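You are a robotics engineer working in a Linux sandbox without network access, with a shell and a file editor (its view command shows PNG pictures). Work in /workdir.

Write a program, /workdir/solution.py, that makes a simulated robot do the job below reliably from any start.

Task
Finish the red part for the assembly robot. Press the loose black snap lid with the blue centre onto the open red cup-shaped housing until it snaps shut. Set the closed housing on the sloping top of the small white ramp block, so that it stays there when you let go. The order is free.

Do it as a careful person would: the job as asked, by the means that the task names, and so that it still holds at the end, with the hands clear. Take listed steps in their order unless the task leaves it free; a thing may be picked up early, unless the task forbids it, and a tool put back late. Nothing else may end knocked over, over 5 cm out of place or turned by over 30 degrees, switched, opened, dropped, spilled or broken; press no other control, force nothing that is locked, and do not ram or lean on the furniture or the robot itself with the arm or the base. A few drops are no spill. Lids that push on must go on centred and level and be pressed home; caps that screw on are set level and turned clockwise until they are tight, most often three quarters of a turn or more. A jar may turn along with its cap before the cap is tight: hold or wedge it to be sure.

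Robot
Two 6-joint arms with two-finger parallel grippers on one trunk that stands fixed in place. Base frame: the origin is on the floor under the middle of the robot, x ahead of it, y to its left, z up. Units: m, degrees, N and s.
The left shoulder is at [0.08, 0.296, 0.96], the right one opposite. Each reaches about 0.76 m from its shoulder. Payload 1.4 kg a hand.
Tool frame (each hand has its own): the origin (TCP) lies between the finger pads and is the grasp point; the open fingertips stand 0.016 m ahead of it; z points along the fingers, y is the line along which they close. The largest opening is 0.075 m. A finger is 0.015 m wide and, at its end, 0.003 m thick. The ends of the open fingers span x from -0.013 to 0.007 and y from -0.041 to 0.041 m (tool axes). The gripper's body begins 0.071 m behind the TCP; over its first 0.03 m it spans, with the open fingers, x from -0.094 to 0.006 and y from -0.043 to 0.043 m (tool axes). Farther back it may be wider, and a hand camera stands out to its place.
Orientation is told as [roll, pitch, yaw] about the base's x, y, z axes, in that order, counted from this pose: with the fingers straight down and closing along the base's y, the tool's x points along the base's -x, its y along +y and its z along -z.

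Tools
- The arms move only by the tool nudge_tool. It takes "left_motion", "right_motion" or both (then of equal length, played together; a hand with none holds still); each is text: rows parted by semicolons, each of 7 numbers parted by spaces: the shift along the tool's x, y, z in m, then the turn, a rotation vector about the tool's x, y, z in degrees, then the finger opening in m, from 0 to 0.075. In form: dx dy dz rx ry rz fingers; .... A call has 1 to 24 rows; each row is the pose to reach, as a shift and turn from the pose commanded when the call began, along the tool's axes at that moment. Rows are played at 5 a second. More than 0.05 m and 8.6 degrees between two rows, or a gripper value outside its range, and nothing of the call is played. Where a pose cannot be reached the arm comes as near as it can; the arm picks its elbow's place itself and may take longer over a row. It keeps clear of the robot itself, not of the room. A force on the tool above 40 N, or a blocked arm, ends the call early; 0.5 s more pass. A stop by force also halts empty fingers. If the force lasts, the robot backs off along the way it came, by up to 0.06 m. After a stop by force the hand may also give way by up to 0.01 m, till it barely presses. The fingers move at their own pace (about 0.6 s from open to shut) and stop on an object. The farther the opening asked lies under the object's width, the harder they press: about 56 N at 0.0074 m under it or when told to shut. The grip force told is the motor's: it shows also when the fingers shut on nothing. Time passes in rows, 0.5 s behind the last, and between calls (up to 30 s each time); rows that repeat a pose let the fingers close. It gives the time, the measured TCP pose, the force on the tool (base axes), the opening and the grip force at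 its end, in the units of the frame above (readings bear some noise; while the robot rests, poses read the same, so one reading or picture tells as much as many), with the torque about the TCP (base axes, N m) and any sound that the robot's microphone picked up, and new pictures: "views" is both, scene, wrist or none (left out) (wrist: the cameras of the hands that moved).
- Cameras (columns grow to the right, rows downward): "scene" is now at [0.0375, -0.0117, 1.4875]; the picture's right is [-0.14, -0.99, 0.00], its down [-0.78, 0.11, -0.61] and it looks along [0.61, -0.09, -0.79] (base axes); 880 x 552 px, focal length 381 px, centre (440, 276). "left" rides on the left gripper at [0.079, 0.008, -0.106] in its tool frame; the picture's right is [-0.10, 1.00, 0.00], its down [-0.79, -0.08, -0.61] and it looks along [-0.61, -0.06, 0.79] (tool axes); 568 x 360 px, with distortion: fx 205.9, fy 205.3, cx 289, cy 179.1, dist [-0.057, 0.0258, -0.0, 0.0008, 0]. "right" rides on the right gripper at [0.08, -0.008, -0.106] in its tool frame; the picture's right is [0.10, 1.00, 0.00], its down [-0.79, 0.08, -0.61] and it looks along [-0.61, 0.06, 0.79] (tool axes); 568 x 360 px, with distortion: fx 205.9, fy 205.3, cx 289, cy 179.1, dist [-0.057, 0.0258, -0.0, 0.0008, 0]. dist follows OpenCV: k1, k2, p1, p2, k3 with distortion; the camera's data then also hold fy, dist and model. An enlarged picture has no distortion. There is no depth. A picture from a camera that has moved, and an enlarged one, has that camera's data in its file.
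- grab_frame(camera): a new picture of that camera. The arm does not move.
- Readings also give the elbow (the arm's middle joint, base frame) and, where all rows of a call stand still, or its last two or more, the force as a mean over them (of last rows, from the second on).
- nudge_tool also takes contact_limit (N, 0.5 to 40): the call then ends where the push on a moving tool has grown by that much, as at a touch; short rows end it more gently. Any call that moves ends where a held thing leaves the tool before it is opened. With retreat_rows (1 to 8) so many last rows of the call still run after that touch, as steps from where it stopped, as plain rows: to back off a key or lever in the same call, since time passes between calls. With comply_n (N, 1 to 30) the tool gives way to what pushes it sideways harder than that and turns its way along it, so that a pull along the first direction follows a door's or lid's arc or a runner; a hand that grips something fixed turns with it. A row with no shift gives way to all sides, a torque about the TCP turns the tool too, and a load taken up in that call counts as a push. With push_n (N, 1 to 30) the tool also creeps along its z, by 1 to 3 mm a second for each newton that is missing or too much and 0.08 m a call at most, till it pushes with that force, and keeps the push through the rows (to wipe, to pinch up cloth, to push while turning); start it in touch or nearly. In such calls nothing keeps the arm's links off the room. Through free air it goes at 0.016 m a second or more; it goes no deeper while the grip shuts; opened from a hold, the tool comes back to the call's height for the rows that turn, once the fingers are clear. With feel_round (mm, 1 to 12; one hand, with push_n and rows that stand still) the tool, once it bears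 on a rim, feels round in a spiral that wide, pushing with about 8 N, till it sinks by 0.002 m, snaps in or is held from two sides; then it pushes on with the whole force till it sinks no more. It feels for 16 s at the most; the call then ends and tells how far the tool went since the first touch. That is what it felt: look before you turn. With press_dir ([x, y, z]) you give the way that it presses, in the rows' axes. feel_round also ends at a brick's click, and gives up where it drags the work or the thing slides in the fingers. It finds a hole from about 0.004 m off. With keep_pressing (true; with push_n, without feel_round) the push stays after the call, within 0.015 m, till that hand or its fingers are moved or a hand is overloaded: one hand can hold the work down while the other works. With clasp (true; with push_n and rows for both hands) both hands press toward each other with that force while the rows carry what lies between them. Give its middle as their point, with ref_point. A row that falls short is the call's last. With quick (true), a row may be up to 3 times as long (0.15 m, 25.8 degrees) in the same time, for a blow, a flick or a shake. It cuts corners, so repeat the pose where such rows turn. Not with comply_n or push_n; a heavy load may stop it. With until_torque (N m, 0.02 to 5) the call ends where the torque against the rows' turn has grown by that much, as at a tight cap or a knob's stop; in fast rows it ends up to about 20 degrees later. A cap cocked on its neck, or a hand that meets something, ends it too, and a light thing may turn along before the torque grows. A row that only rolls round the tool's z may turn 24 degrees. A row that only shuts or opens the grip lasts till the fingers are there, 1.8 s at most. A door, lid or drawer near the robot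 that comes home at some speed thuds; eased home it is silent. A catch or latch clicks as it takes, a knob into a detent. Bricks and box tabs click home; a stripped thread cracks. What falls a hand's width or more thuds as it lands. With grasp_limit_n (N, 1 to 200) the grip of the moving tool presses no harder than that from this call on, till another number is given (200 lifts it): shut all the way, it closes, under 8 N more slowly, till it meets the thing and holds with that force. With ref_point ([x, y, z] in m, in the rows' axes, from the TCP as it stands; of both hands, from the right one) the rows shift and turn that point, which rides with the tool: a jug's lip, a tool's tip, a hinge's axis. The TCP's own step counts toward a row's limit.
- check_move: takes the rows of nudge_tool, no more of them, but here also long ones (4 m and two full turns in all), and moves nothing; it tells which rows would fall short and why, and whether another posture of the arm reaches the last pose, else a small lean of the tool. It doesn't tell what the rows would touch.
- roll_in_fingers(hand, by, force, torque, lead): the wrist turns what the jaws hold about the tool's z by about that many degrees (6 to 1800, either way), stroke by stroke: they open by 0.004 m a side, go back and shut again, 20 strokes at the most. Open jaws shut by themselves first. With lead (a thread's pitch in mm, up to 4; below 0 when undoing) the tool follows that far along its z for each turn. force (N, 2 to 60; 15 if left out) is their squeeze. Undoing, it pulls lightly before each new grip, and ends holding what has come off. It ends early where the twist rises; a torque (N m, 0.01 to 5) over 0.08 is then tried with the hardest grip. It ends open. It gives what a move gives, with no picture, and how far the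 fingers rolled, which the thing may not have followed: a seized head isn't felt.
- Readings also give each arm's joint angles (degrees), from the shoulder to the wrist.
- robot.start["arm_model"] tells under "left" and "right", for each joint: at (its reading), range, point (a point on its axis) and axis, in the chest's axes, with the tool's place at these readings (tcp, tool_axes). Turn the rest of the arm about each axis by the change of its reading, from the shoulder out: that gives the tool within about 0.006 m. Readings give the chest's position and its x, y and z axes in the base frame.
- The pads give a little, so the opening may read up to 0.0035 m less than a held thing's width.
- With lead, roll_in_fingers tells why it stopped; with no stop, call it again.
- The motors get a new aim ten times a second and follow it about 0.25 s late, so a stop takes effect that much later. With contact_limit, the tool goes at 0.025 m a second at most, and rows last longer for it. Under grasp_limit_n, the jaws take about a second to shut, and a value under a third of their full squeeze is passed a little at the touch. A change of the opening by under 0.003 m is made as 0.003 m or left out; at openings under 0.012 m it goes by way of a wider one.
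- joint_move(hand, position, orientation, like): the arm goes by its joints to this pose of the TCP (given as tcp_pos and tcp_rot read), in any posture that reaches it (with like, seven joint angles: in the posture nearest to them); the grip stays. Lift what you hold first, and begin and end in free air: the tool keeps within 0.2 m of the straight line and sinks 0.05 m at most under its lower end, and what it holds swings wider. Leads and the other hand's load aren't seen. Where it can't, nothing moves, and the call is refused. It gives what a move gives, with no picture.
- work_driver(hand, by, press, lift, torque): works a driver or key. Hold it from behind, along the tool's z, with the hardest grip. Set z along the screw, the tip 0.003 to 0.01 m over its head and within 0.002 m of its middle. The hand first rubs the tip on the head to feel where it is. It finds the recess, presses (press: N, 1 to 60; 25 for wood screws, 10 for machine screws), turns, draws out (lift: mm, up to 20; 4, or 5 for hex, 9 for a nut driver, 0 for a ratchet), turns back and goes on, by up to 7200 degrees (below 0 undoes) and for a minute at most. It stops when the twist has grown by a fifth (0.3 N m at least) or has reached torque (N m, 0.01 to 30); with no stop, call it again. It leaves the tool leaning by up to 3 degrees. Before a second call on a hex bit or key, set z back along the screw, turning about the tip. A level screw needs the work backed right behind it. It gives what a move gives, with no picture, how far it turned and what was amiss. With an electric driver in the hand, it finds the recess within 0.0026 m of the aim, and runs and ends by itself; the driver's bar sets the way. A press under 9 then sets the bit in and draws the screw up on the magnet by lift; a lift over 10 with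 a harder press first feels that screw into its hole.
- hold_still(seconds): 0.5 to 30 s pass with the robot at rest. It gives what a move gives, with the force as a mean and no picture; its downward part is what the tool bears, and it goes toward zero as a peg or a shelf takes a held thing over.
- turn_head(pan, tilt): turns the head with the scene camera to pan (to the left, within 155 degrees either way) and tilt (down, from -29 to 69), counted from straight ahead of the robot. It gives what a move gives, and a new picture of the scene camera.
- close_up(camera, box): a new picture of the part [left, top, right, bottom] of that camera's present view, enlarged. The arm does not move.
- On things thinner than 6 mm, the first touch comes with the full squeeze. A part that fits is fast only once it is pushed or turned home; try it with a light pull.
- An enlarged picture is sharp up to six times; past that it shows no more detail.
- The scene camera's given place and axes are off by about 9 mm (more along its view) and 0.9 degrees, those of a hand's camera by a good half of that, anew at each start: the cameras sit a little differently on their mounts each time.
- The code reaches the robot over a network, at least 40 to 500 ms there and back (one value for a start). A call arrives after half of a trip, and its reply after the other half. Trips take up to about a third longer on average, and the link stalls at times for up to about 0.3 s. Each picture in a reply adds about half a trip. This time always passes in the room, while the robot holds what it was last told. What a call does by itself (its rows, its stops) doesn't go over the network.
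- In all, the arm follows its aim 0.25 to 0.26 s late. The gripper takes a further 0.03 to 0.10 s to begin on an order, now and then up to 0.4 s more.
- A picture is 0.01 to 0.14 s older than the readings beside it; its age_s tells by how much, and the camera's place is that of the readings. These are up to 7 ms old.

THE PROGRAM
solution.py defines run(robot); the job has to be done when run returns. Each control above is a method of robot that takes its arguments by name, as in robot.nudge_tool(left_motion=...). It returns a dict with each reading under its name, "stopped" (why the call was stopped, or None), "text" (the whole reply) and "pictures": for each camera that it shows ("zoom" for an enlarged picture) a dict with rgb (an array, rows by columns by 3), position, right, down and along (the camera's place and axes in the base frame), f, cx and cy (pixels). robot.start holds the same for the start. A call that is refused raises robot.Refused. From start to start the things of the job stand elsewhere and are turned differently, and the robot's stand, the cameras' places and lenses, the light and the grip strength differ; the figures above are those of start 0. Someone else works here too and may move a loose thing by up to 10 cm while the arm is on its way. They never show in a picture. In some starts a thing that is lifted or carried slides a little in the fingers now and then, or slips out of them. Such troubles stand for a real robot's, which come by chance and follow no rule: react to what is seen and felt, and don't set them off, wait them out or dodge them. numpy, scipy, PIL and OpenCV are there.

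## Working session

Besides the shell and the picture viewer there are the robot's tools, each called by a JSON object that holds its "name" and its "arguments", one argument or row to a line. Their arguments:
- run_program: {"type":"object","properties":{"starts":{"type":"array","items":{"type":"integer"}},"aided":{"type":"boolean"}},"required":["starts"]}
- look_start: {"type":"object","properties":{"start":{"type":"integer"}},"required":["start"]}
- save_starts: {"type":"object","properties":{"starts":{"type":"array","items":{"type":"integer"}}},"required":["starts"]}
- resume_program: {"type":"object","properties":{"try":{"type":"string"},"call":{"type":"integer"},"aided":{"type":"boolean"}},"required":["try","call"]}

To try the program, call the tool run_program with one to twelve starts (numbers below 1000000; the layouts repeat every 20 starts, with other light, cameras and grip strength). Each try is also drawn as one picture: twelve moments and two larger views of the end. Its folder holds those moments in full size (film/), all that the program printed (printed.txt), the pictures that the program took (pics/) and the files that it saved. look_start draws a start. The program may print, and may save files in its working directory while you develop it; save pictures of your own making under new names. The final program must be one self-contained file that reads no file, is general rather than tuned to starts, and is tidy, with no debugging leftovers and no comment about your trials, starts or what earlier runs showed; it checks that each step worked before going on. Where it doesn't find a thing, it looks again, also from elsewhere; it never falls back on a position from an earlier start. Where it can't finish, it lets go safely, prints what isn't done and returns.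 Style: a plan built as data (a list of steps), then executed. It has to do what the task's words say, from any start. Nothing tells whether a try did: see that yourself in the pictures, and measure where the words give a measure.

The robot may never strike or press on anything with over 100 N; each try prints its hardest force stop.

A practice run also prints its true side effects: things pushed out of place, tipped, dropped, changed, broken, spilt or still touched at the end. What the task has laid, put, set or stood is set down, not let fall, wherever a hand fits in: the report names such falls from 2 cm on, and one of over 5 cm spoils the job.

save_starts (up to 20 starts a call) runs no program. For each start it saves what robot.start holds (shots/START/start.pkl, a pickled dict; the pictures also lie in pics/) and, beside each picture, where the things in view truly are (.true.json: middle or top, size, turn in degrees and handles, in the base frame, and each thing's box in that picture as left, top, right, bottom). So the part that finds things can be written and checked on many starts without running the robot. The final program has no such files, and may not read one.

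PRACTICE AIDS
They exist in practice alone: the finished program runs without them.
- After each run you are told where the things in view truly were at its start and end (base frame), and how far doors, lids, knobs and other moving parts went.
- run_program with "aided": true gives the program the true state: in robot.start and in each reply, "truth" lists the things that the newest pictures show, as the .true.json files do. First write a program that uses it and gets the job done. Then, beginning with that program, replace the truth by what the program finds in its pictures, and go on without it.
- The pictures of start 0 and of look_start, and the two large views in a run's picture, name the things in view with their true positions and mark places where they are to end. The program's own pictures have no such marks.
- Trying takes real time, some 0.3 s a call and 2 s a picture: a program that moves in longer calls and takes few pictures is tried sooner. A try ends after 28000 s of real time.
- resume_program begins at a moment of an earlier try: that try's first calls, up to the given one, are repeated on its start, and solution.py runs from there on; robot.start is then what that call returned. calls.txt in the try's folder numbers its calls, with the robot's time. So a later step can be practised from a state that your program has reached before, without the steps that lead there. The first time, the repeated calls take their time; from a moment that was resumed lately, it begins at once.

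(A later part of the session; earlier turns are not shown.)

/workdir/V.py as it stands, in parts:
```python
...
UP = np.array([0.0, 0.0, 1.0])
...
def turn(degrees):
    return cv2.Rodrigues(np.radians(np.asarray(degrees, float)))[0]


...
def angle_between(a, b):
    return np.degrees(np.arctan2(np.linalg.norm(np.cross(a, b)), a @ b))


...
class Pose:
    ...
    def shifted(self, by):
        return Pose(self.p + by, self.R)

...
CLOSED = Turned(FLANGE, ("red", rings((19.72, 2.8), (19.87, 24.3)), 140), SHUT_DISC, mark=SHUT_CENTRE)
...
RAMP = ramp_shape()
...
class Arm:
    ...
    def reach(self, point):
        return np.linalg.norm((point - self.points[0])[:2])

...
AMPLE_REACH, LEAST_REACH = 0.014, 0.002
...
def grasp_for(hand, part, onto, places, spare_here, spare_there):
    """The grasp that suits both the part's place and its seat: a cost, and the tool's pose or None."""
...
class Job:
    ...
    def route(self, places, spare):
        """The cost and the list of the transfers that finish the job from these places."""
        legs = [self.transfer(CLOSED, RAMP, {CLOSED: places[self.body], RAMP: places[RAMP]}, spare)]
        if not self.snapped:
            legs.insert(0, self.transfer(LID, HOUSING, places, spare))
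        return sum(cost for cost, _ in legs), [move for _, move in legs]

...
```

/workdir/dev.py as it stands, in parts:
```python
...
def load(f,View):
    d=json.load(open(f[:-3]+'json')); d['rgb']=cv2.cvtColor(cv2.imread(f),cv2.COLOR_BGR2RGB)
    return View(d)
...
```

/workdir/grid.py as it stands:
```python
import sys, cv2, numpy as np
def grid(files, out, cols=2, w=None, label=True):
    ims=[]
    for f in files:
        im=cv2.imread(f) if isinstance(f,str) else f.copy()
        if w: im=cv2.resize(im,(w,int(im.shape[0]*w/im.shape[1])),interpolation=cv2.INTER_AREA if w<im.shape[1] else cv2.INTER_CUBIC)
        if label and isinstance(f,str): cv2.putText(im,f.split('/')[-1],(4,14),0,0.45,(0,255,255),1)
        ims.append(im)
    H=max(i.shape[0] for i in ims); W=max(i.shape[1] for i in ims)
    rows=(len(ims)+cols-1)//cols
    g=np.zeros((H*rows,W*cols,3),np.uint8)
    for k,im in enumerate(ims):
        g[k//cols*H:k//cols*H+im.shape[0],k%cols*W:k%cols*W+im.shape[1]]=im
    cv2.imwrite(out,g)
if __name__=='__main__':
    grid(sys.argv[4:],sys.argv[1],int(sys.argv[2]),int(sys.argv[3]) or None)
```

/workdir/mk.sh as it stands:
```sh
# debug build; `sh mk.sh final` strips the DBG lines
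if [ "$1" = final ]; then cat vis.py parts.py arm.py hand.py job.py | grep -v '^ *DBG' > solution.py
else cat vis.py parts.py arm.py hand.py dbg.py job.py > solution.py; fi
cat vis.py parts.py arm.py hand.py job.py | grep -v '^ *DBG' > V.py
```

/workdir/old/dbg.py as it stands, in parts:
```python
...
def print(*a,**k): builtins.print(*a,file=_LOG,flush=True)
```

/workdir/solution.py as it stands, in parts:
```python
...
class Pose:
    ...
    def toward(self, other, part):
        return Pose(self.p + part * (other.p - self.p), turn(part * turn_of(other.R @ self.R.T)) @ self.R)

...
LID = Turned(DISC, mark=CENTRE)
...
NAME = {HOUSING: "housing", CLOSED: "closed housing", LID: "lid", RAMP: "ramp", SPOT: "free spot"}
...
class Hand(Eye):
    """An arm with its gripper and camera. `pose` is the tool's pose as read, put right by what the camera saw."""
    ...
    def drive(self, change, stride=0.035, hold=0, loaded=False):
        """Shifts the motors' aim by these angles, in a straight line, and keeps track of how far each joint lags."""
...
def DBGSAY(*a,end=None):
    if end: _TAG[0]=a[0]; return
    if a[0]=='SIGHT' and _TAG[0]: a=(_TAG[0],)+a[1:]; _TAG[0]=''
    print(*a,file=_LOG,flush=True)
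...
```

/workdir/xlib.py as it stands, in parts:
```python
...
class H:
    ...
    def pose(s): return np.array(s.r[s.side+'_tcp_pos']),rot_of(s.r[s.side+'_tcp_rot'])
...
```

```bash
cd /workdir; cat > t8.py <<'EOF'
from V import *
import pickle,json,time,sys
from multiprocessing import Pool
class Rb: pass
def one(n):
    r=Rb(); r.start=pickle.load(open(f'shots/{n}/start.pkl','rb'))
    T={t['name']:t for t in json.load(open(f'shots/{n}/pics/000_scene.true.json'))['things']}
    j=Job(r); j.snapped=True
    P=lambda k:Pose((*T[k]['centre'][:2],.92),turn(UP*T[k]['yaw']))
    out=''
    for d in (0.065,0.1):
        for a in (-90,-45,0,45,90):
            ramp=P('steep ramp block').shifted(turn(UP*a)@(d,0,0))
            j.places={CLOSED:Pose((0.42,0,0.92)),RAMP:ramp}
            res='.' 
            for spare,ch in ((AMPLE_REACH,'A'),(LEAST_REACH,'l')):
                c,m=j.route(j.places,spare)
                if c<np.inf:
                    tool=grasp_for(m[0][0],CLOSED,RAMP,j.places,spare,spare)[1]
                    res=f'{ch}{angle_between(-tool.axis,UP):.0f}/{c-10*m[0][0].arm.reach(ramp.p):.0f}'; break
            out+=f'{res:7s}'
        out+='| '
    return f"{n:2d} {P('steep ramp block').p[:2].round(2)} {T['steep ramp block']['yaw']:5.0f} {out}"
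if __name__=='__main__':
    for l in Pool(2).map(one,range(20)): print(l)
EOF
OMP_NUM_THREADS=1 timeout 570 python3 t8.py
```

```text
 0 [0.58 0.08]    52 A40/4  A40/5  A46/6  A40/5  A31/4  | A31/5  A46/6  A46/6  A37/5  A31/4  | 
 1 [0.48 0.17]  -149 A28/3  A28/3  A28/3  A28/3  A28/3  | A28/3  A28/3  A28/3  A28/3  A28/3  | 
 2 [0.48 0.24]  -104 A28/3  A28/3  A28/3  A28/3  A28/3  | A28/3  A28/3  A28/3  A28/3  A28/3  | 
 3 [0.49 0.16]    13 A28/3  A28/4  A34/4  A34/4  A28/3  | A31/4  A34/5  A40/5  A37/4  A31/3  | 
 4 [0.49 0.14]   -36 A34/4  A40/4  A40/4  A37/4  A34/3  | A34/4  A43/5  A46/5  A40/4  A31/3  | 
 5 [0.49 0.08]   -93 A28/3  A28/3  A31/4  A28/3  A28/3  | A28/3  A28/3  A40/4  A28/3  A28/3  | 
 6 [0.47 0.13]   -97 A28/3  A28/3  A28/3  A28/3  A28/3  | A28/3  A28/3  A31/3  A28/3  A28/3  | 
 7 [0.52 0.09]   138 A28/2  A28/2  A28/2  A28/2  A28/2  | A28/2  A28/2  A28/2  A28/2  A28/2  | 
 8 [0.45 0.05]    -6 A34/9  A40/4  A43/5  A37/4  A28/3  | A46/5  A40/4  A46/5  A28/4  A28/3  | 
 9 [0.48 0.16]    56 A28/3  A28/3  A28/3  A28/3  A28/3  | A28/3  A31/3  A31/4  A31/3  A28/3  | 
10 [0.5  0.09]  -134 A28/2  A28/3  A28/3  A28/3  A28/3  | A28/3  A28/2  A31/3  A28/3  A28/3  | 
11 [0.52 0.2 ]    92 A28/3  A28/3  A28/3  A28/3  A28/3  | A28/3  A28/3  A31/3  A28/3  A28/3  | 
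12 [0.43 0.2 ]   -93 A28/3  A28/3  A28/3  A28/3  A28/3  | A28/3  A28/3  A28/3  A28/3  A28/3  | 
13 [0.51 0.18]   158 A28/2  A28/2  A28/2  A28/2  A28/2  | A28/2  A28/2  A28/2  A28/2  A28/2  | 
14 [0.44 0.16]     2 A28/3  A28/3  A34/4  A31/3  A28/2  | A28/4  A34/4  A28/4  A34/3  A28/2  | 
15 [0.56 0.2 ]   -14 A34/5  A46/6  A46/6  A46/5  A37/4  | A37/5  A46/7  A46/7  A43/6  A28/4  | 
16 [0.49 0.36]   -34 A28/3  A28/3  A31/3  A28/3  A28/3  | A31/3  A34/4  A34/4  A34/4  A28/3  | 
17 [0.52 0.05]    23 A31/4  A46/5  A46/5  A40/5  A31/4  | A34/5  A46/6  A46/6  A40/5  A31/4  | 
18 [0.43 0.13]  -175 A28/5  A28/3  A28/2  A28/2  A28/2  | A28/8  A28/3  A28/2  A28/2  A28/2  | 
19 [0.5 0.1]   -64 A28/3  A37/4  A31/4  A31/3  A28/3  | A28/3  A28/4  A40/5  A34/4  A28/3  | 
```

```bash
cd /workdir; cat > exp4.py <<'EOF'

# ---- fault injection (test build only)
_left = {LID: 1, CLOSED: 1}
_travel = Hand.travel
_rng = [None]
def _faulty(self, goal, stride=0.035):
    if stride == 0.02 and _left.get(self.load):
        _left[self.load] -= 1
        f = _rng[0].choice([0.4, 0.7, 0.85, 1.0])
        DBGSAY("INJECT drop", NAME[self.load], f)
        _travel(self, self.pose.toward(goal, f), stride)
        self.robot.nudge_tool(**{self.name + "_motion": "0 0 0 0 0 0 0.046;0 0 0 0 0 0 0.046"})
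        self.drive(np.zeros(6), hold=3)
    _travel(self, goal, stride)
Hand.travel = _faulty
Hand.heard = lambda self, word: False
_run = run
def run(robot):
    _rng[0] = np.random.default_rng(int(np.asarray(robot.start["pictures"]["scene"]["rgb"], np.int64).sum()))
    _run(robot)
EOF
sh mk.sh; cat exp4.py >> solution.py; python3 -c "import solution"; rm -f log.txt fits.pkl
```

```text
(no output)
```

{"name": "run_program", "arguments": {
  "starts": [163,164,165,167,169,170,173,174]
}}

```text
start 163: the program ran to its end; ended at 220 s after 177 calls; force stops 0; side effects: none; picture: runs/027_start163/film.png
truly, at the start (base frame, m): flanged housing middle [0.463, -0.079, 0.932], turned 124.0 degrees; steep ramp block middle [0.491, 0.164, 0.938], turned 13.0 degrees; card box middle [0.645, 0.338, 0.95], turned 21.0 degrees; bench scale tare button middle [0.594, -0.603, 0.939], slid to -0.0 (shut 0.0, open 0.002); snap lid middle [0.5, -0.153, 0.925], turned 0.0 degrees
truly, at the end (base frame, m): flanged housing middle [0.505, 0.147, 0.951], turned 164.0 degrees; steep ramp block middle [0.492, 0.163, 0.938], turned 13.0 degrees; bench scale tare button middle [0.594, -0.603, 0.939], slid to -0.0 (shut 0.0, open 0.002); snap lid middle [0.511, 0.148, 0.964], turned 40.0 degrees; card box middle [0.645, 0.338, 0.95], turned 21.0 degrees; workpiece middle [0.499, 0.81, 0.933], turned 50.0 degrees; blue kit tray middle [0.665, -0.348, 0.926], turned 0.0 degrees; bench scale middle [0.68, -0.548, 0.929], turned -90.0 degrees
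truly, parts that move: bench scale tare button slides from 0 (shut) to 2 (open) mm: -0 at the start, -0 to -0 on the way, -0 at the end; feed belt key slides from 0 (shut) to 3 (open) mm: -0 at the start, -0 to -0 on the way, -0 at the end; place key slides from 0 (shut) to 3 (open) mm: -0 at the start, -0 to -0 on the way, -0 at the end
A step failed: the lid has left the right hand.
A step failed: the closed housing has left the left hand.
Done: the lid is snapped shut and the closed housing stands on the ramp.

start 164: the program ran to its end; ended at 277 s after 178 calls; force stops 0; side effects: none; picture: runs/027_start164/film.png
truly, at the start (base frame, m): flanged housing middle [0.476, -0.007, 0.932], turned -179.0 degrees; steep ramp block middle [0.489, 0.139, 0.938], turned -36.0 degrees; card box middle [0.645, 0.338, 0.95], turned 21.0 degrees; bench scale tare button middle [0.594, -0.624, 0.939], slid to -0.0 (shut 0.0, open 0.002); snap lid middle [0.5, -0.174, 0.925], turned 0.0 degrees
truly, at the end (base frame, m): flanged housing middle [0.492, 0.127, 0.951], turned -168.0 degrees; steep ramp block middle [0.489, 0.139, 0.938], turned -36.0 degrees; bench scale tare button middle [0.594, -0.624, 0.939], slid to -0.0 (shut 0.0, open 0.002); snap lid middle [0.497, 0.124, 0.964], turned 36.0 degrees; card box middle [0.645, 0.338, 0.95], turned 21.0 degrees; blue kit tray middle [0.665, -0.369, 0.926], turned 0.0 degrees; workpiece middle [0.665, -0.344, 0.936], turned 120.0 degrees; workpiece middle [0.499, 0.81, 0.933], turned 50.0 degrees
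truly, parts that move: bench scale tare button slides from 0 (shut) to 2 (open) mm: -0 at the start, -0 to -0 on the way, -0 at the end; feed belt key slides from 0 (shut) to 3 (open) mm: -0 at the start, -0 to -0 on the way, -0 at the end; place key slides from 0 (shut) to 3 (open) mm: -0 at the start, -0 to -0 on the way, -0 at the end
A step failed: the lid has left the right hand.
A step failed: the closed housing has left the left hand.
Done: the lid is snapped shut and the closed housing stands on the ramp.

start 165: the program ran to its end; ended at 314 s after 208 calls; force stops 0; side effects: none; picture: runs/027_start165/film.png
truly, at the start (base frame, m): flanged housing middle [0.423, 0.08, 0.932], turned 84.0 degrees; steep ramp block middle [0.49, 0.076, 0.938], turned -93.0 degrees; bench scale tare button middle [0.594, -0.518, 0.939], slid to -0.0 (shut 0.0, open 0.002); card box middle [0.645, 0.438, 0.95], turned 21.0 degrees; snap lid middle [0.5, -0.068, 0.925], turned 0.0 degrees
truly, at the end (base frame, m): flanged housing middle [0.423, 0.08, 0.932], turned 84.0 degrees; steep ramp block middle [0.49, 0.076, 0.938], turned -93.0 degrees; bench scale tare button middle [0.594, -0.518, 0.939], slid to -0.0 (shut 0.0, open 0.002); card box middle [0.645, 0.438, 0.95], turned 21.0 degrees; gauge probe middle [0.655, -0.625, 1.092], slid to -0.0 (shut 0.0, open 0.05); bench scale middle [0.68, -0.463, 0.929], turned -90.0 degrees
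truly, parts that move: bench scale tare button slides from 0 (shut) to 2 (open) mm: -0 at the start, -0 to -0 on the way, -0 at the end; gauge probe slides from 0 (shut) to 50 (open) mm: -0 at the start, -0 to -0 on the way, -0 at the end; feed belt key slides from 0 (shut) to 3 (open) mm: -0 at the start, -0 to -0 on the way, -0 at the end; place key slides from 0 (shut) to 3 (open) mm: -0 at the start, -0 to -0 on the way, -0 at the end
A step failed: the lid has left the right hand.
A step failed: the lid cannot be seen.
A step failed: the lid cannot be seen.
A step failed: the lid cannot be seen.
A step failed: the lid cannot be seen.
A step failed: the lid cannot be seen.
A step failed: the lid cannot be seen.
A step failed: the lid cannot be seen.
A step failed: the lid cannot be seen.
A step failed: the lid cannot be seen.
Not done: the lid is not snapped shut, and the housing is not on the ramp.

start 167: the program ran to its end; ended at 660 s after 523 calls; force stops 0; side effects: none; picture: runs/027_start167/film.png
truly, at the start (base frame, m): flanged housing middle [0.483, -0.061, 0.932], turned 68.0 degrees; steep ramp block middle [0.518, 0.089, 0.938], turned 138.0 degrees; card box middle [0.645, 0.238, 0.95], turned 21.0 degrees; bench scale tare button middle [0.594, -0.61, 0.939], slid to -0.0 (shut 0.0, open 0.002); snap lid middle [0.5, -0.16, 0.925], turned 0.0 degrees; fixture board middle [0.669, 0.474, 0.923], turned 0.0 degrees
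truly, at the end (base frame, m): flanged housing middle [0.404, 0.093, 0.942], turned -167.0 degrees; steep ramp block middle [0.52, 0.089, 0.938], turned 138.0 degrees; workpiece middle [0.499, 0.71, 0.933], turned 50.0 degrees; workpiece middle [0.473, 0.746, 0.933], turned 0.0 degrees; bench scale tare button middle [0.594, -0.61, 0.939], slid to -0.0 (shut 0.0, open 0.002); snap lid middle [0.403, 0.107, 0.94], turned -18.0 degrees; small plastic case middle [0.407, 0.568, 0.662], turned 0.0 degrees; fixture board middle [0.669, 0.474, 0.923], turned 0.0 degrees; blue kit tray middle [0.665, -0.355, 0.926], turned 0.0 degrees; workpiece middle [0.665, -0.33, 0.936], turned 120.0 degrees
truly, parts that move: bench scale tare button slides from 0 (shut) to 2 (open) mm: -0 at the start, -0 to -0 on the way, -0 at the end; feed belt key slides from 0 (shut) to 3 (open) mm: -0 at the start, -0 to -0 on the way, -0 at the end
A step failed: the lid has left the right hand.
A step failed: the closed housing has left the left hand.
A step failed: the closed housing cannot be seen.
A step failed: the closed housing cannot be seen.
A step failed: the closed housing cannot be seen.
A step failed: the closed housing cannot be seen.
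A step failed: the closed housing cannot be seen.
A step failed: the closed housing cannot be seen.
A step failed: the closed housing cannot be seen.
A step failed: the closed housing cannot be seen.
Not done: the closed housing is not seen to stand on the ramp.

start 169: the program ran to its end; ended at 439 s after 305 calls; force stops 0; side effects: none; picture: runs/027_start169/film.png
truly, at the start (base frame, m): flanged housing middle [0.497, -0.052, 0.932], turned 106.0 degrees; steep ramp block middle [0.485, 0.156, 0.938], turned 56.0 degrees; card box middle [0.645, 0.338, 0.95], turned 21.0 degrees; bench scale tare button middle [0.594, -0.575, 0.939], slid to -0.0 (shut 0.0, open 0.002); snap lid middle [0.5, -0.125, 0.925], turned 0.0 degrees
truly, at the end (base frame, m): flanged housing middle [0.491, 0.164, 0.951], turned 140.0 degrees; steep ramp block middle [0.485, 0.156, 0.938], turned 56.0 degrees; bench scale tare button middle [0.594, -0.575, 0.939], slid to -0.0 (shut 0.0, open 0.002); snap lid middle [0.494, 0.169, 0.964], turned 44.0 degrees; card box middle [0.645, 0.338, 0.95], turned 21.0 degrees; workpiece middle [0.499, 0.81, 0.933], turned 50.0 degrees; bench scale middle [0.68, -0.52, 0.929], turned -90.0 degrees; fixture board middle [0.669, 0.574, 0.923], turned 0.0 degrees
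truly, parts that move: bench scale tare button slides from 0 (shut) to 2 (open) mm: -0 at the start, -0 to -0 on the way, -0 at the end; feed belt key slides from 0 (shut) to 3 (open) mm: -0 at the start, -0 to -0 on the way, -0 at the end; place key slides from 0 (shut) to 3 (open) mm: -0 at the start, -0 to -0 on the way, -0 at the end
A step failed: the lid has left the right hand.
A step failed: the closed housing has left the left hand.
Done: the lid is snapped shut and the closed housing stands on the ramp.

start 170: the program ran to its end; ended at 282 s after 237 calls; force stops 0; side effects: none; picture: runs/027_start170/film.png
truly, at the start (base frame, m): flanged housing middle [0.49, -0.06, 0.932], turned -90.0 degrees; steep ramp block middle [0.497, 0.088, 0.938], turned -134.0 degrees; card box middle [0.645, 0.338, 0.95], turned 21.0 degrees; snap lid middle [0.5, -0.171, 0.925], turned 0.0 degrees; bench scale tare button middle [0.594, -0.621, 0.939], slid to -0.0 (shut 0.0, open 0.002)
truly, at the end (base frame, m): flanged housing middle [0.483, 0.088, 0.951], turned -83.0 degrees; steep ramp block middle [0.497, 0.088, 0.938], turned -134.0 degrees; bench scale tare button middle [0.594, -0.621, 0.939], slid to -0.0 (shut 0.0, open 0.002); card box middle [0.645, 0.338, 0.95], turned 21.0 degrees; workpiece middle [0.499, 0.81, 0.933], turned 50.0 degrees; fixture board middle [0.669, 0.574, 0.923], turned 0.0 degrees; blue kit tray middle [0.665, -0.366, 0.926], turned 0.0 degrees; snap lid middle [0.48, 0.084, 0.964], turned 17.0 degrees; workpiece middle [0.665, -0.341, 0.936], turned 120.0 degrees; small plastic case middle [0.407, 0.668, 0.662], turned 0.0 degrees
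truly, parts that move: bench scale tare button slides from 0 (shut) to 2 (open) mm: -0 at the start, -0 to -0 on the way, -0 at the end; feed belt key slides from 0 (shut) to 3 (open) mm: -0 at the start, -0 to -0 on the way, -0 at the end; place key slides from 0 (shut) to 3 (open) mm: -0 at the start, -0 to -0 on the way, -0 at the end
A step failed: the lid has left the right hand.
A step failed: the closed housing has left the right hand.
Done: the lid is snapped shut and the closed housing stands on the ramp.

start 173: the program ran to its end; ended at 319 s after 243 calls; force stops 0; side effects: none; picture: runs/027_start173/film.png
truly, at the start (base frame, m): flanged housing middle [0.48, 0.004, 0.932], turned -56.0 degrees; steep ramp block middle [0.513, 0.176, 0.938], turned 158.0 degrees; card box middle [0.645, 0.338, 0.95], turned 21.0 degrees; snap lid middle [0.5, -0.173, 0.925], turned 0.0 degrees; bench scale tare button middle [0.594, -0.623, 0.939], slid to -0.0 (shut 0.0, open 0.002)
truly, at the end (base frame, m): flanged housing middle [0.506, 0.184, 0.951], turned -51.0 degrees; steep ramp block middle [0.513, 0.176, 0.938], turned 157.0 degrees; snap lid middle [0.5, 0.186, 0.964], turned 63.0 degrees; bench scale tare button middle [0.594, -0.623, 0.939], slid to -0.0 (shut 0.0, open 0.002); card box middle [0.645, 0.338, 0.95], turned 21.0 degrees; blue kit tray middle [0.665, -0.368, 0.926], turned 0.0 degrees; workpiece middle [0.665, -0.343, 0.936], turned 120.0 degrees
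truly, parts that move: bench scale tare button slides from 0 (shut) to 2 (open) mm: -0 at the start, -0 to -0 on the way, -0 at the end; feed belt key slides from 0 (shut) to 3 (open) mm: -0 at the start, -0 to -0 on the way, -0 at the end; place key slides from 0 (shut) to 3 (open) mm: -0 at the start, -0 to -0 on the way, -0 at the end
A step failed: the housing is not where it was.
A step failed: the left hand was stopped: stopped in row 15 (left hand): the held thing left the tool; the commanded pose is now the measured one.
A step failed: the right hand was stopped: stopped in row 4 (right hand): the held thing left the tool; the commanded pose is now the measured one.
A step failed: the closed housing has left the left hand.
Done: the lid is snapped shut and the closed housing stands on the ramp.

start 174: the program ran to its end; ended at 238 s after 204 calls; force stops 0; side effects: none; picture: runs/027_start174/film.png
truly, at the start (base frame, m): flanged housing middle [0.534, 0.161, 0.932], turned -86.0 degrees; steep ramp block middle [0.438, 0.165, 0.938], turned 2.0 degrees; card box middle [0.645, 0.388, 0.95], turned 21.0 degrees; snap lid middle [0.5, 0.013, 0.925], turned 0.0 degrees; bench scale tare button middle [0.594, -0.437, 0.939], slid to -0.0 (shut 0.0, open 0.002)
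truly, at the end (base frame, m): flanged housing middle [0.448, 0.164, 0.951], turned -88.0 degrees; steep ramp block middle [0.438, 0.165, 0.938], turned 2.0 degrees; snap lid middle [0.453, 0.164, 0.964], turned 10.0 degrees; bench scale tare button middle [0.594, -0.437, 0.939], slid to -0.0 (shut 0.0, open 0.002); card box middle [0.645, 0.388, 0.95], turned 21.0 degrees
truly, parts that move: bench scale tare button slides from 0 (shut) to 2 (open) mm: -0 at the start, -0 to -0 on the way, -0 at the end
A step failed: the lid has left the left hand.
A step failed: the closed housing has left the left hand.
Done: the lid is snapped shut and the closed housing stands on the ramp.
```

```bash
cd /workdir; grep -H INJECT runs/027_*/log.txt | sed 's/runs\///; s/\/log.txt: */ /' | tr '\n' ';'; echo; grep -B9 -A7 "TROUBLE.*left the tool" runs/027_start173/log.txt | grep -v "miss r" | cut -c1-190; grep -A14 "INJECT" runs/027_start165/log.txt | grep -v "miss r" | cut -c1-190; python3 grid.py view/a.png 2 880 runs/027_start165/film/$(ls runs/027_start165/film | sed -n 4p) runs/027_start167/film/$(ls runs/027_start167/film | sed -n 11p); ls runs/027_start165/film
```

```text
027_start163 INJECT drop lid 0.85;027_start163 INJECT drop closed housing 1.0;027_start164 INJECT drop lid 0.7;027_start164 INJECT drop closed housing 0.85;027_start165 INJECT drop lid 0.85;027_start167 INJECT drop lid 0.4;027_start167 INJECT drop closed housing 0.7;027_start169 INJECT drop lid 1.0;027_start169 INJECT drop closed housing 0.4;027_start170 INJECT drop lid 1.0;027_start170 INJECT drop closed housing 0.4;027_start173 INJECT drop lid 1.0;027_start173 INJECT drop closed housing 0.4;027_start174 INJECT drop lid 1.0;027_start174 INJECT drop closed housing 1.0;
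   pic 21 housing [0.5566 0.0173 0.9216] lean [0. 0.] share 0.98
GRIPMISS [-0.2  1.7  1.4]
   l t87.9 at [554.4  17.5 948.4] q [29.  50.1 43.9 51.9 87.9  1.3] lag [-0.2   0.3   0.08 -0.05  0.    0.  ] F [-1.67, 0.5, 0.09] w 0.0375 51.0 
   pic 22 housing [0.5561 0.0162 0.922 ] lean [-0.6 -0. ] share 0.89
STEP set_down left housing free spot
AIM free spot lean 0.0
   l t90.8 at [552.1  18.  966.6] q [29.1 44.2 51.8 46.  87.9  1.3] lag [-0.1  -0.55 -0.06 -0.14  0.    0.  ] F [8.7, -4.9, 2.8] w 0.0375 50.7 
   pic 23 housing [0.5554 0.0158 0.9404] lean [-2.6 -3.4] share 0.92
TROUBLE the left hand was stopped: stopped in row 15 (left hand): the held thing left the tool; the commanded pose is now the measured one
   l t96.5 at [ 420.2  -15.5 1009.9] q [40.5 23.9 72.9 48.2 87.8 -0.2] lag [ 0.1   0.73 -0.67  0.69  0.    0.1 ] F [-7.3, 6.2, -4.3] w 0.0 38.8 
   l t100.4 at [ 246.7  457.4 1038.2] q [-41.6   0.9  89.7  85.   87.9   0.3] lag [ 0.34  0.04  0.4  -0.14  0.6   0.28] F [-3.9, -3.5, -4.6] w 0.0747 0.0 
   pic 24 ramp [0.5067 0.1969 0.9271] lean [ 0.9 -0.7] share 0.73
   pic 25 ramp [ 0.6616 -0.3575  0.9317] lean [ 0.  -2.8] share 0.37
   pic 26 housing [0.4448 0.0162 0.9232] lean [1.  0.6] share 0.9
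--
GRIPMISS [1.2 0.2 0.6]
   r t118.2 at [ 500.2 -170.2  945.1] q [15.8 23.1 87.3 38.9 88.1  0.1] lag [-0.1  -0.75  0.   -0.2   0.1   0.  ] F [1.87, 0.54, -0.25] w 0.0384 50.8 
   pic 34 lid top [ 0.5027 -0.1694  0.9244] lean [ 0.2 -0.9] share 0.9
STEP press_home right lid housing
AIM housing lean 0.0
   r t120.1 at [ 500.  -169.6  986.2] q [15.8 22.4 78.9 47.7 88.1  0.1] lag [ 0.   -0.47 -0.07 -0.11  0.    0.  ] F [-0.7, -0.4, -2.3] w 0.0384 51.5 
   pic 35 lid top [ 0.5025 -0.1688  0.9656] lean [ 0.2 -1.2] share 0.9
INJECT drop lid 1.0
TROUBLE the right hand was stopped: stopped in row 4 (right hand): the held thing left the tool; the commanded pose is now the measured one
   r t123.7 at [ 480.1  -99.9 1010.3] q [24.8 24.4 70.8 53.6 88.3  0.4] lag [ 0.    0.8  -0.98  0.84 -0.1   0.1 ] F [-5.3, -2.7, -2.2] w 0.0 39.7 
   r t127.4 at [ 247.7 -456.3 1039.3] q [-40.7   2.1  88.5  86.3  88.6   0.1] lag [-0.36  0.17  0.36 -0.31  0.25 -0.37] F [-5.6, 3.3, -3.6] w 0.075 0.0 
   r t128.3 at [ 253.8 -463.  1032. ] q [-41.    4.   88.1  85.1  88.7   0.2] lag [-0.19 -0.17  0.4  -0.29 -0.1  -0.1 ] F [-3.8, 4.3, -3.9] w 0.075 0.1 
   pic 36 ramp [0.5065 0.1969 0.9272] lean [ 0.9 -0.6] share 0.73
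INJECT drop lid 0.85
   r t34.1 at [437.6  53.3 976.4] q [42.9 44.7 44.4 64.5 89.4  0.5] lag [ 0.1   1.12 -0.95  0.53  0.1   0.05] F [-3.2, -4.3, -2.3] w 0.0382 54.8 
   r t37.3 at [437.   53.7 976.8] q [43.  45.  43.7 65.1 89.5  0.3] lag [ 0.02  0.66 -0.05 -0.13  0.    0.39] F [-3.67, -3.94, -1.69] w 0.0 41.9 
TROUBLE the lid has left the right hand
   r t40.5 at [ 436.2   52.7 1017.9] q [43.  41.5 41.5 66.3 89.6  0.1] lag [ 0.   -0.77  0.7  -0.39 -0.1   0.2 ] F [0.8, 0.5, -1.3] w 0.0 42.2 
   r t45.2 at [ 436.2   52.3 1009.8] q [43.  41.1 44.1 64.6 89.7  0.1] lag [ 0.    0.4  -0.71  0.44 -0.1   0.51] F [3.1, 2.3, 2.1] w 0.0 42.1 
   r t59.8 at [ 250.3 -456.  1035.6] q [-39.6   0.9  90.3  84.1  89.8   0.7] lag [-0.8   0.16 -0.27  0.71 -0.1  -0.6 ] F [-0.6, 1.8, -1.5] w 0.0749 0.0 
   pic 13 ramp [0.4916 0.0663 0.9128] lean [-0.5 -0.3] share 0.74
   pic 14 ramp [ 0.6569 -0.2877  0.9365] lean [ 0.4 -0.8] share 0.36
   pic 15 housing [0.4239 0.0707 0.9139] lean [-0.7 -0.3] share 0.84
   l t72.3 at [ 398.6  358.7 1033.1] q [-10.   18.1  70.4  81.5  89.6  -0.3] lag [ 0.19 -0.02  0.09 -0.23  0.5   0.01] F [-3.3, 0.2, -0.8] w 0.0749 0.1 
00_0s.png
01_40s.png
02_76s.png
03_118s.png
04_147s.png
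05_179s.png
06_208s.png
07_232s.png
08_251s.png
09_265s.png
10_290s.png
11_314s.png
```

View /workdir/view/a.png

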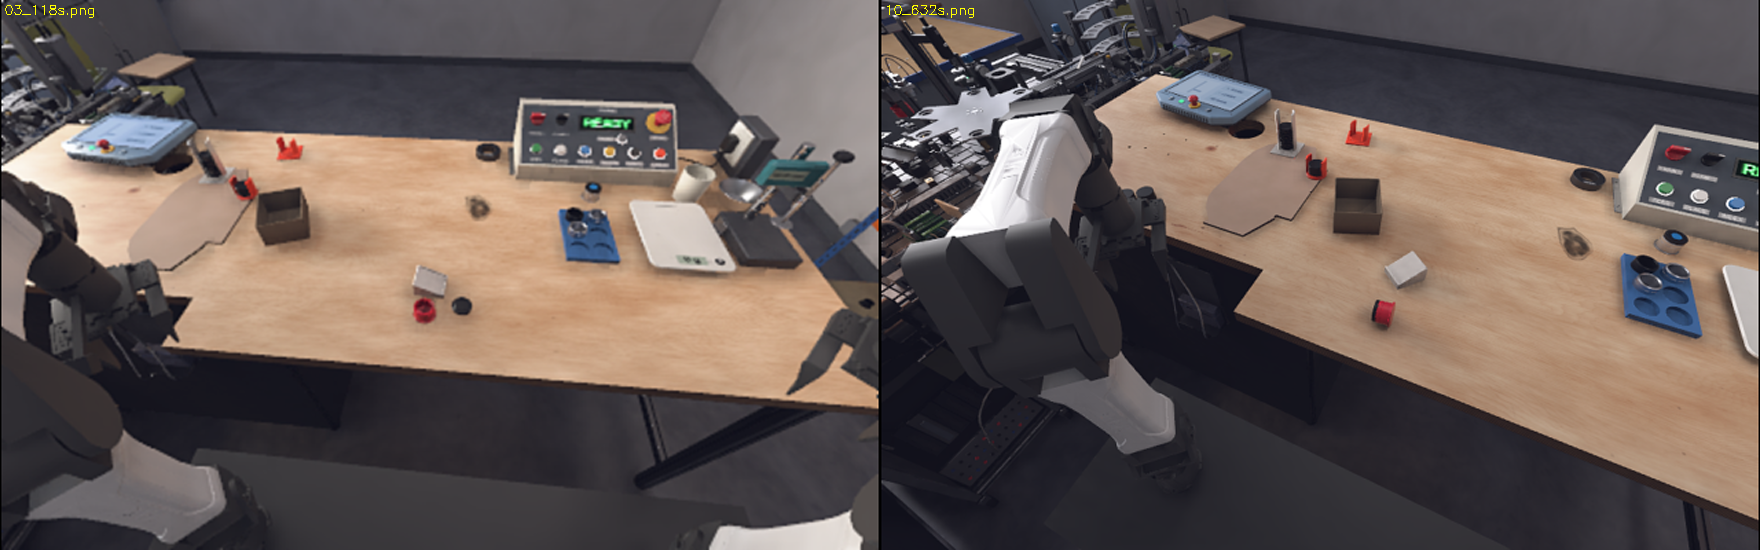

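```bash
cd /workdir && cat mk.sh && wc -l *.py
```

```text
# debug build; `sh mk.sh final` strips the DBG lines
if [ "$1" = final ]; then cat vis.py parts.py arm.py hand.py job.py | grep -v '^ *DBG' > solution.py
else cat vis.py parts.py arm.py hand.py dbg.py job.py > solution.py; fi
cat vis.py parts.py arm.py hand.py job.py | grep -v '^ *DBG' > V.py
  1256 V.py
    95 arm.py
    48 dbg.py
    30 dev.py
    72 exp.py
    33 exp2.py
    35 exp3.py
    20 exp4.py
    66 exp_lid.py
    41 geo1.py
    41 geo2.py
    23 geo3.py
    46 geo4.py
     8 geo5.py
    38 geo6.py
    29 geo7.py
    16 grid.py
   253 hand.py
    33 id1.py
    12 id2.py
     9 id3.py
   487 job.py
    34 kin.py
   117 parts.py
    17 plot.py
    22 rv.py
  1338 solution.py
    19 t1.py
    12 t2.py
    19 t3.py
    26 t4.py
    18 t5.py
    15 t6.py
    25 t7.py
    25 t8.py
   318 vis.py
    41 xlib.py
  4737 total
```

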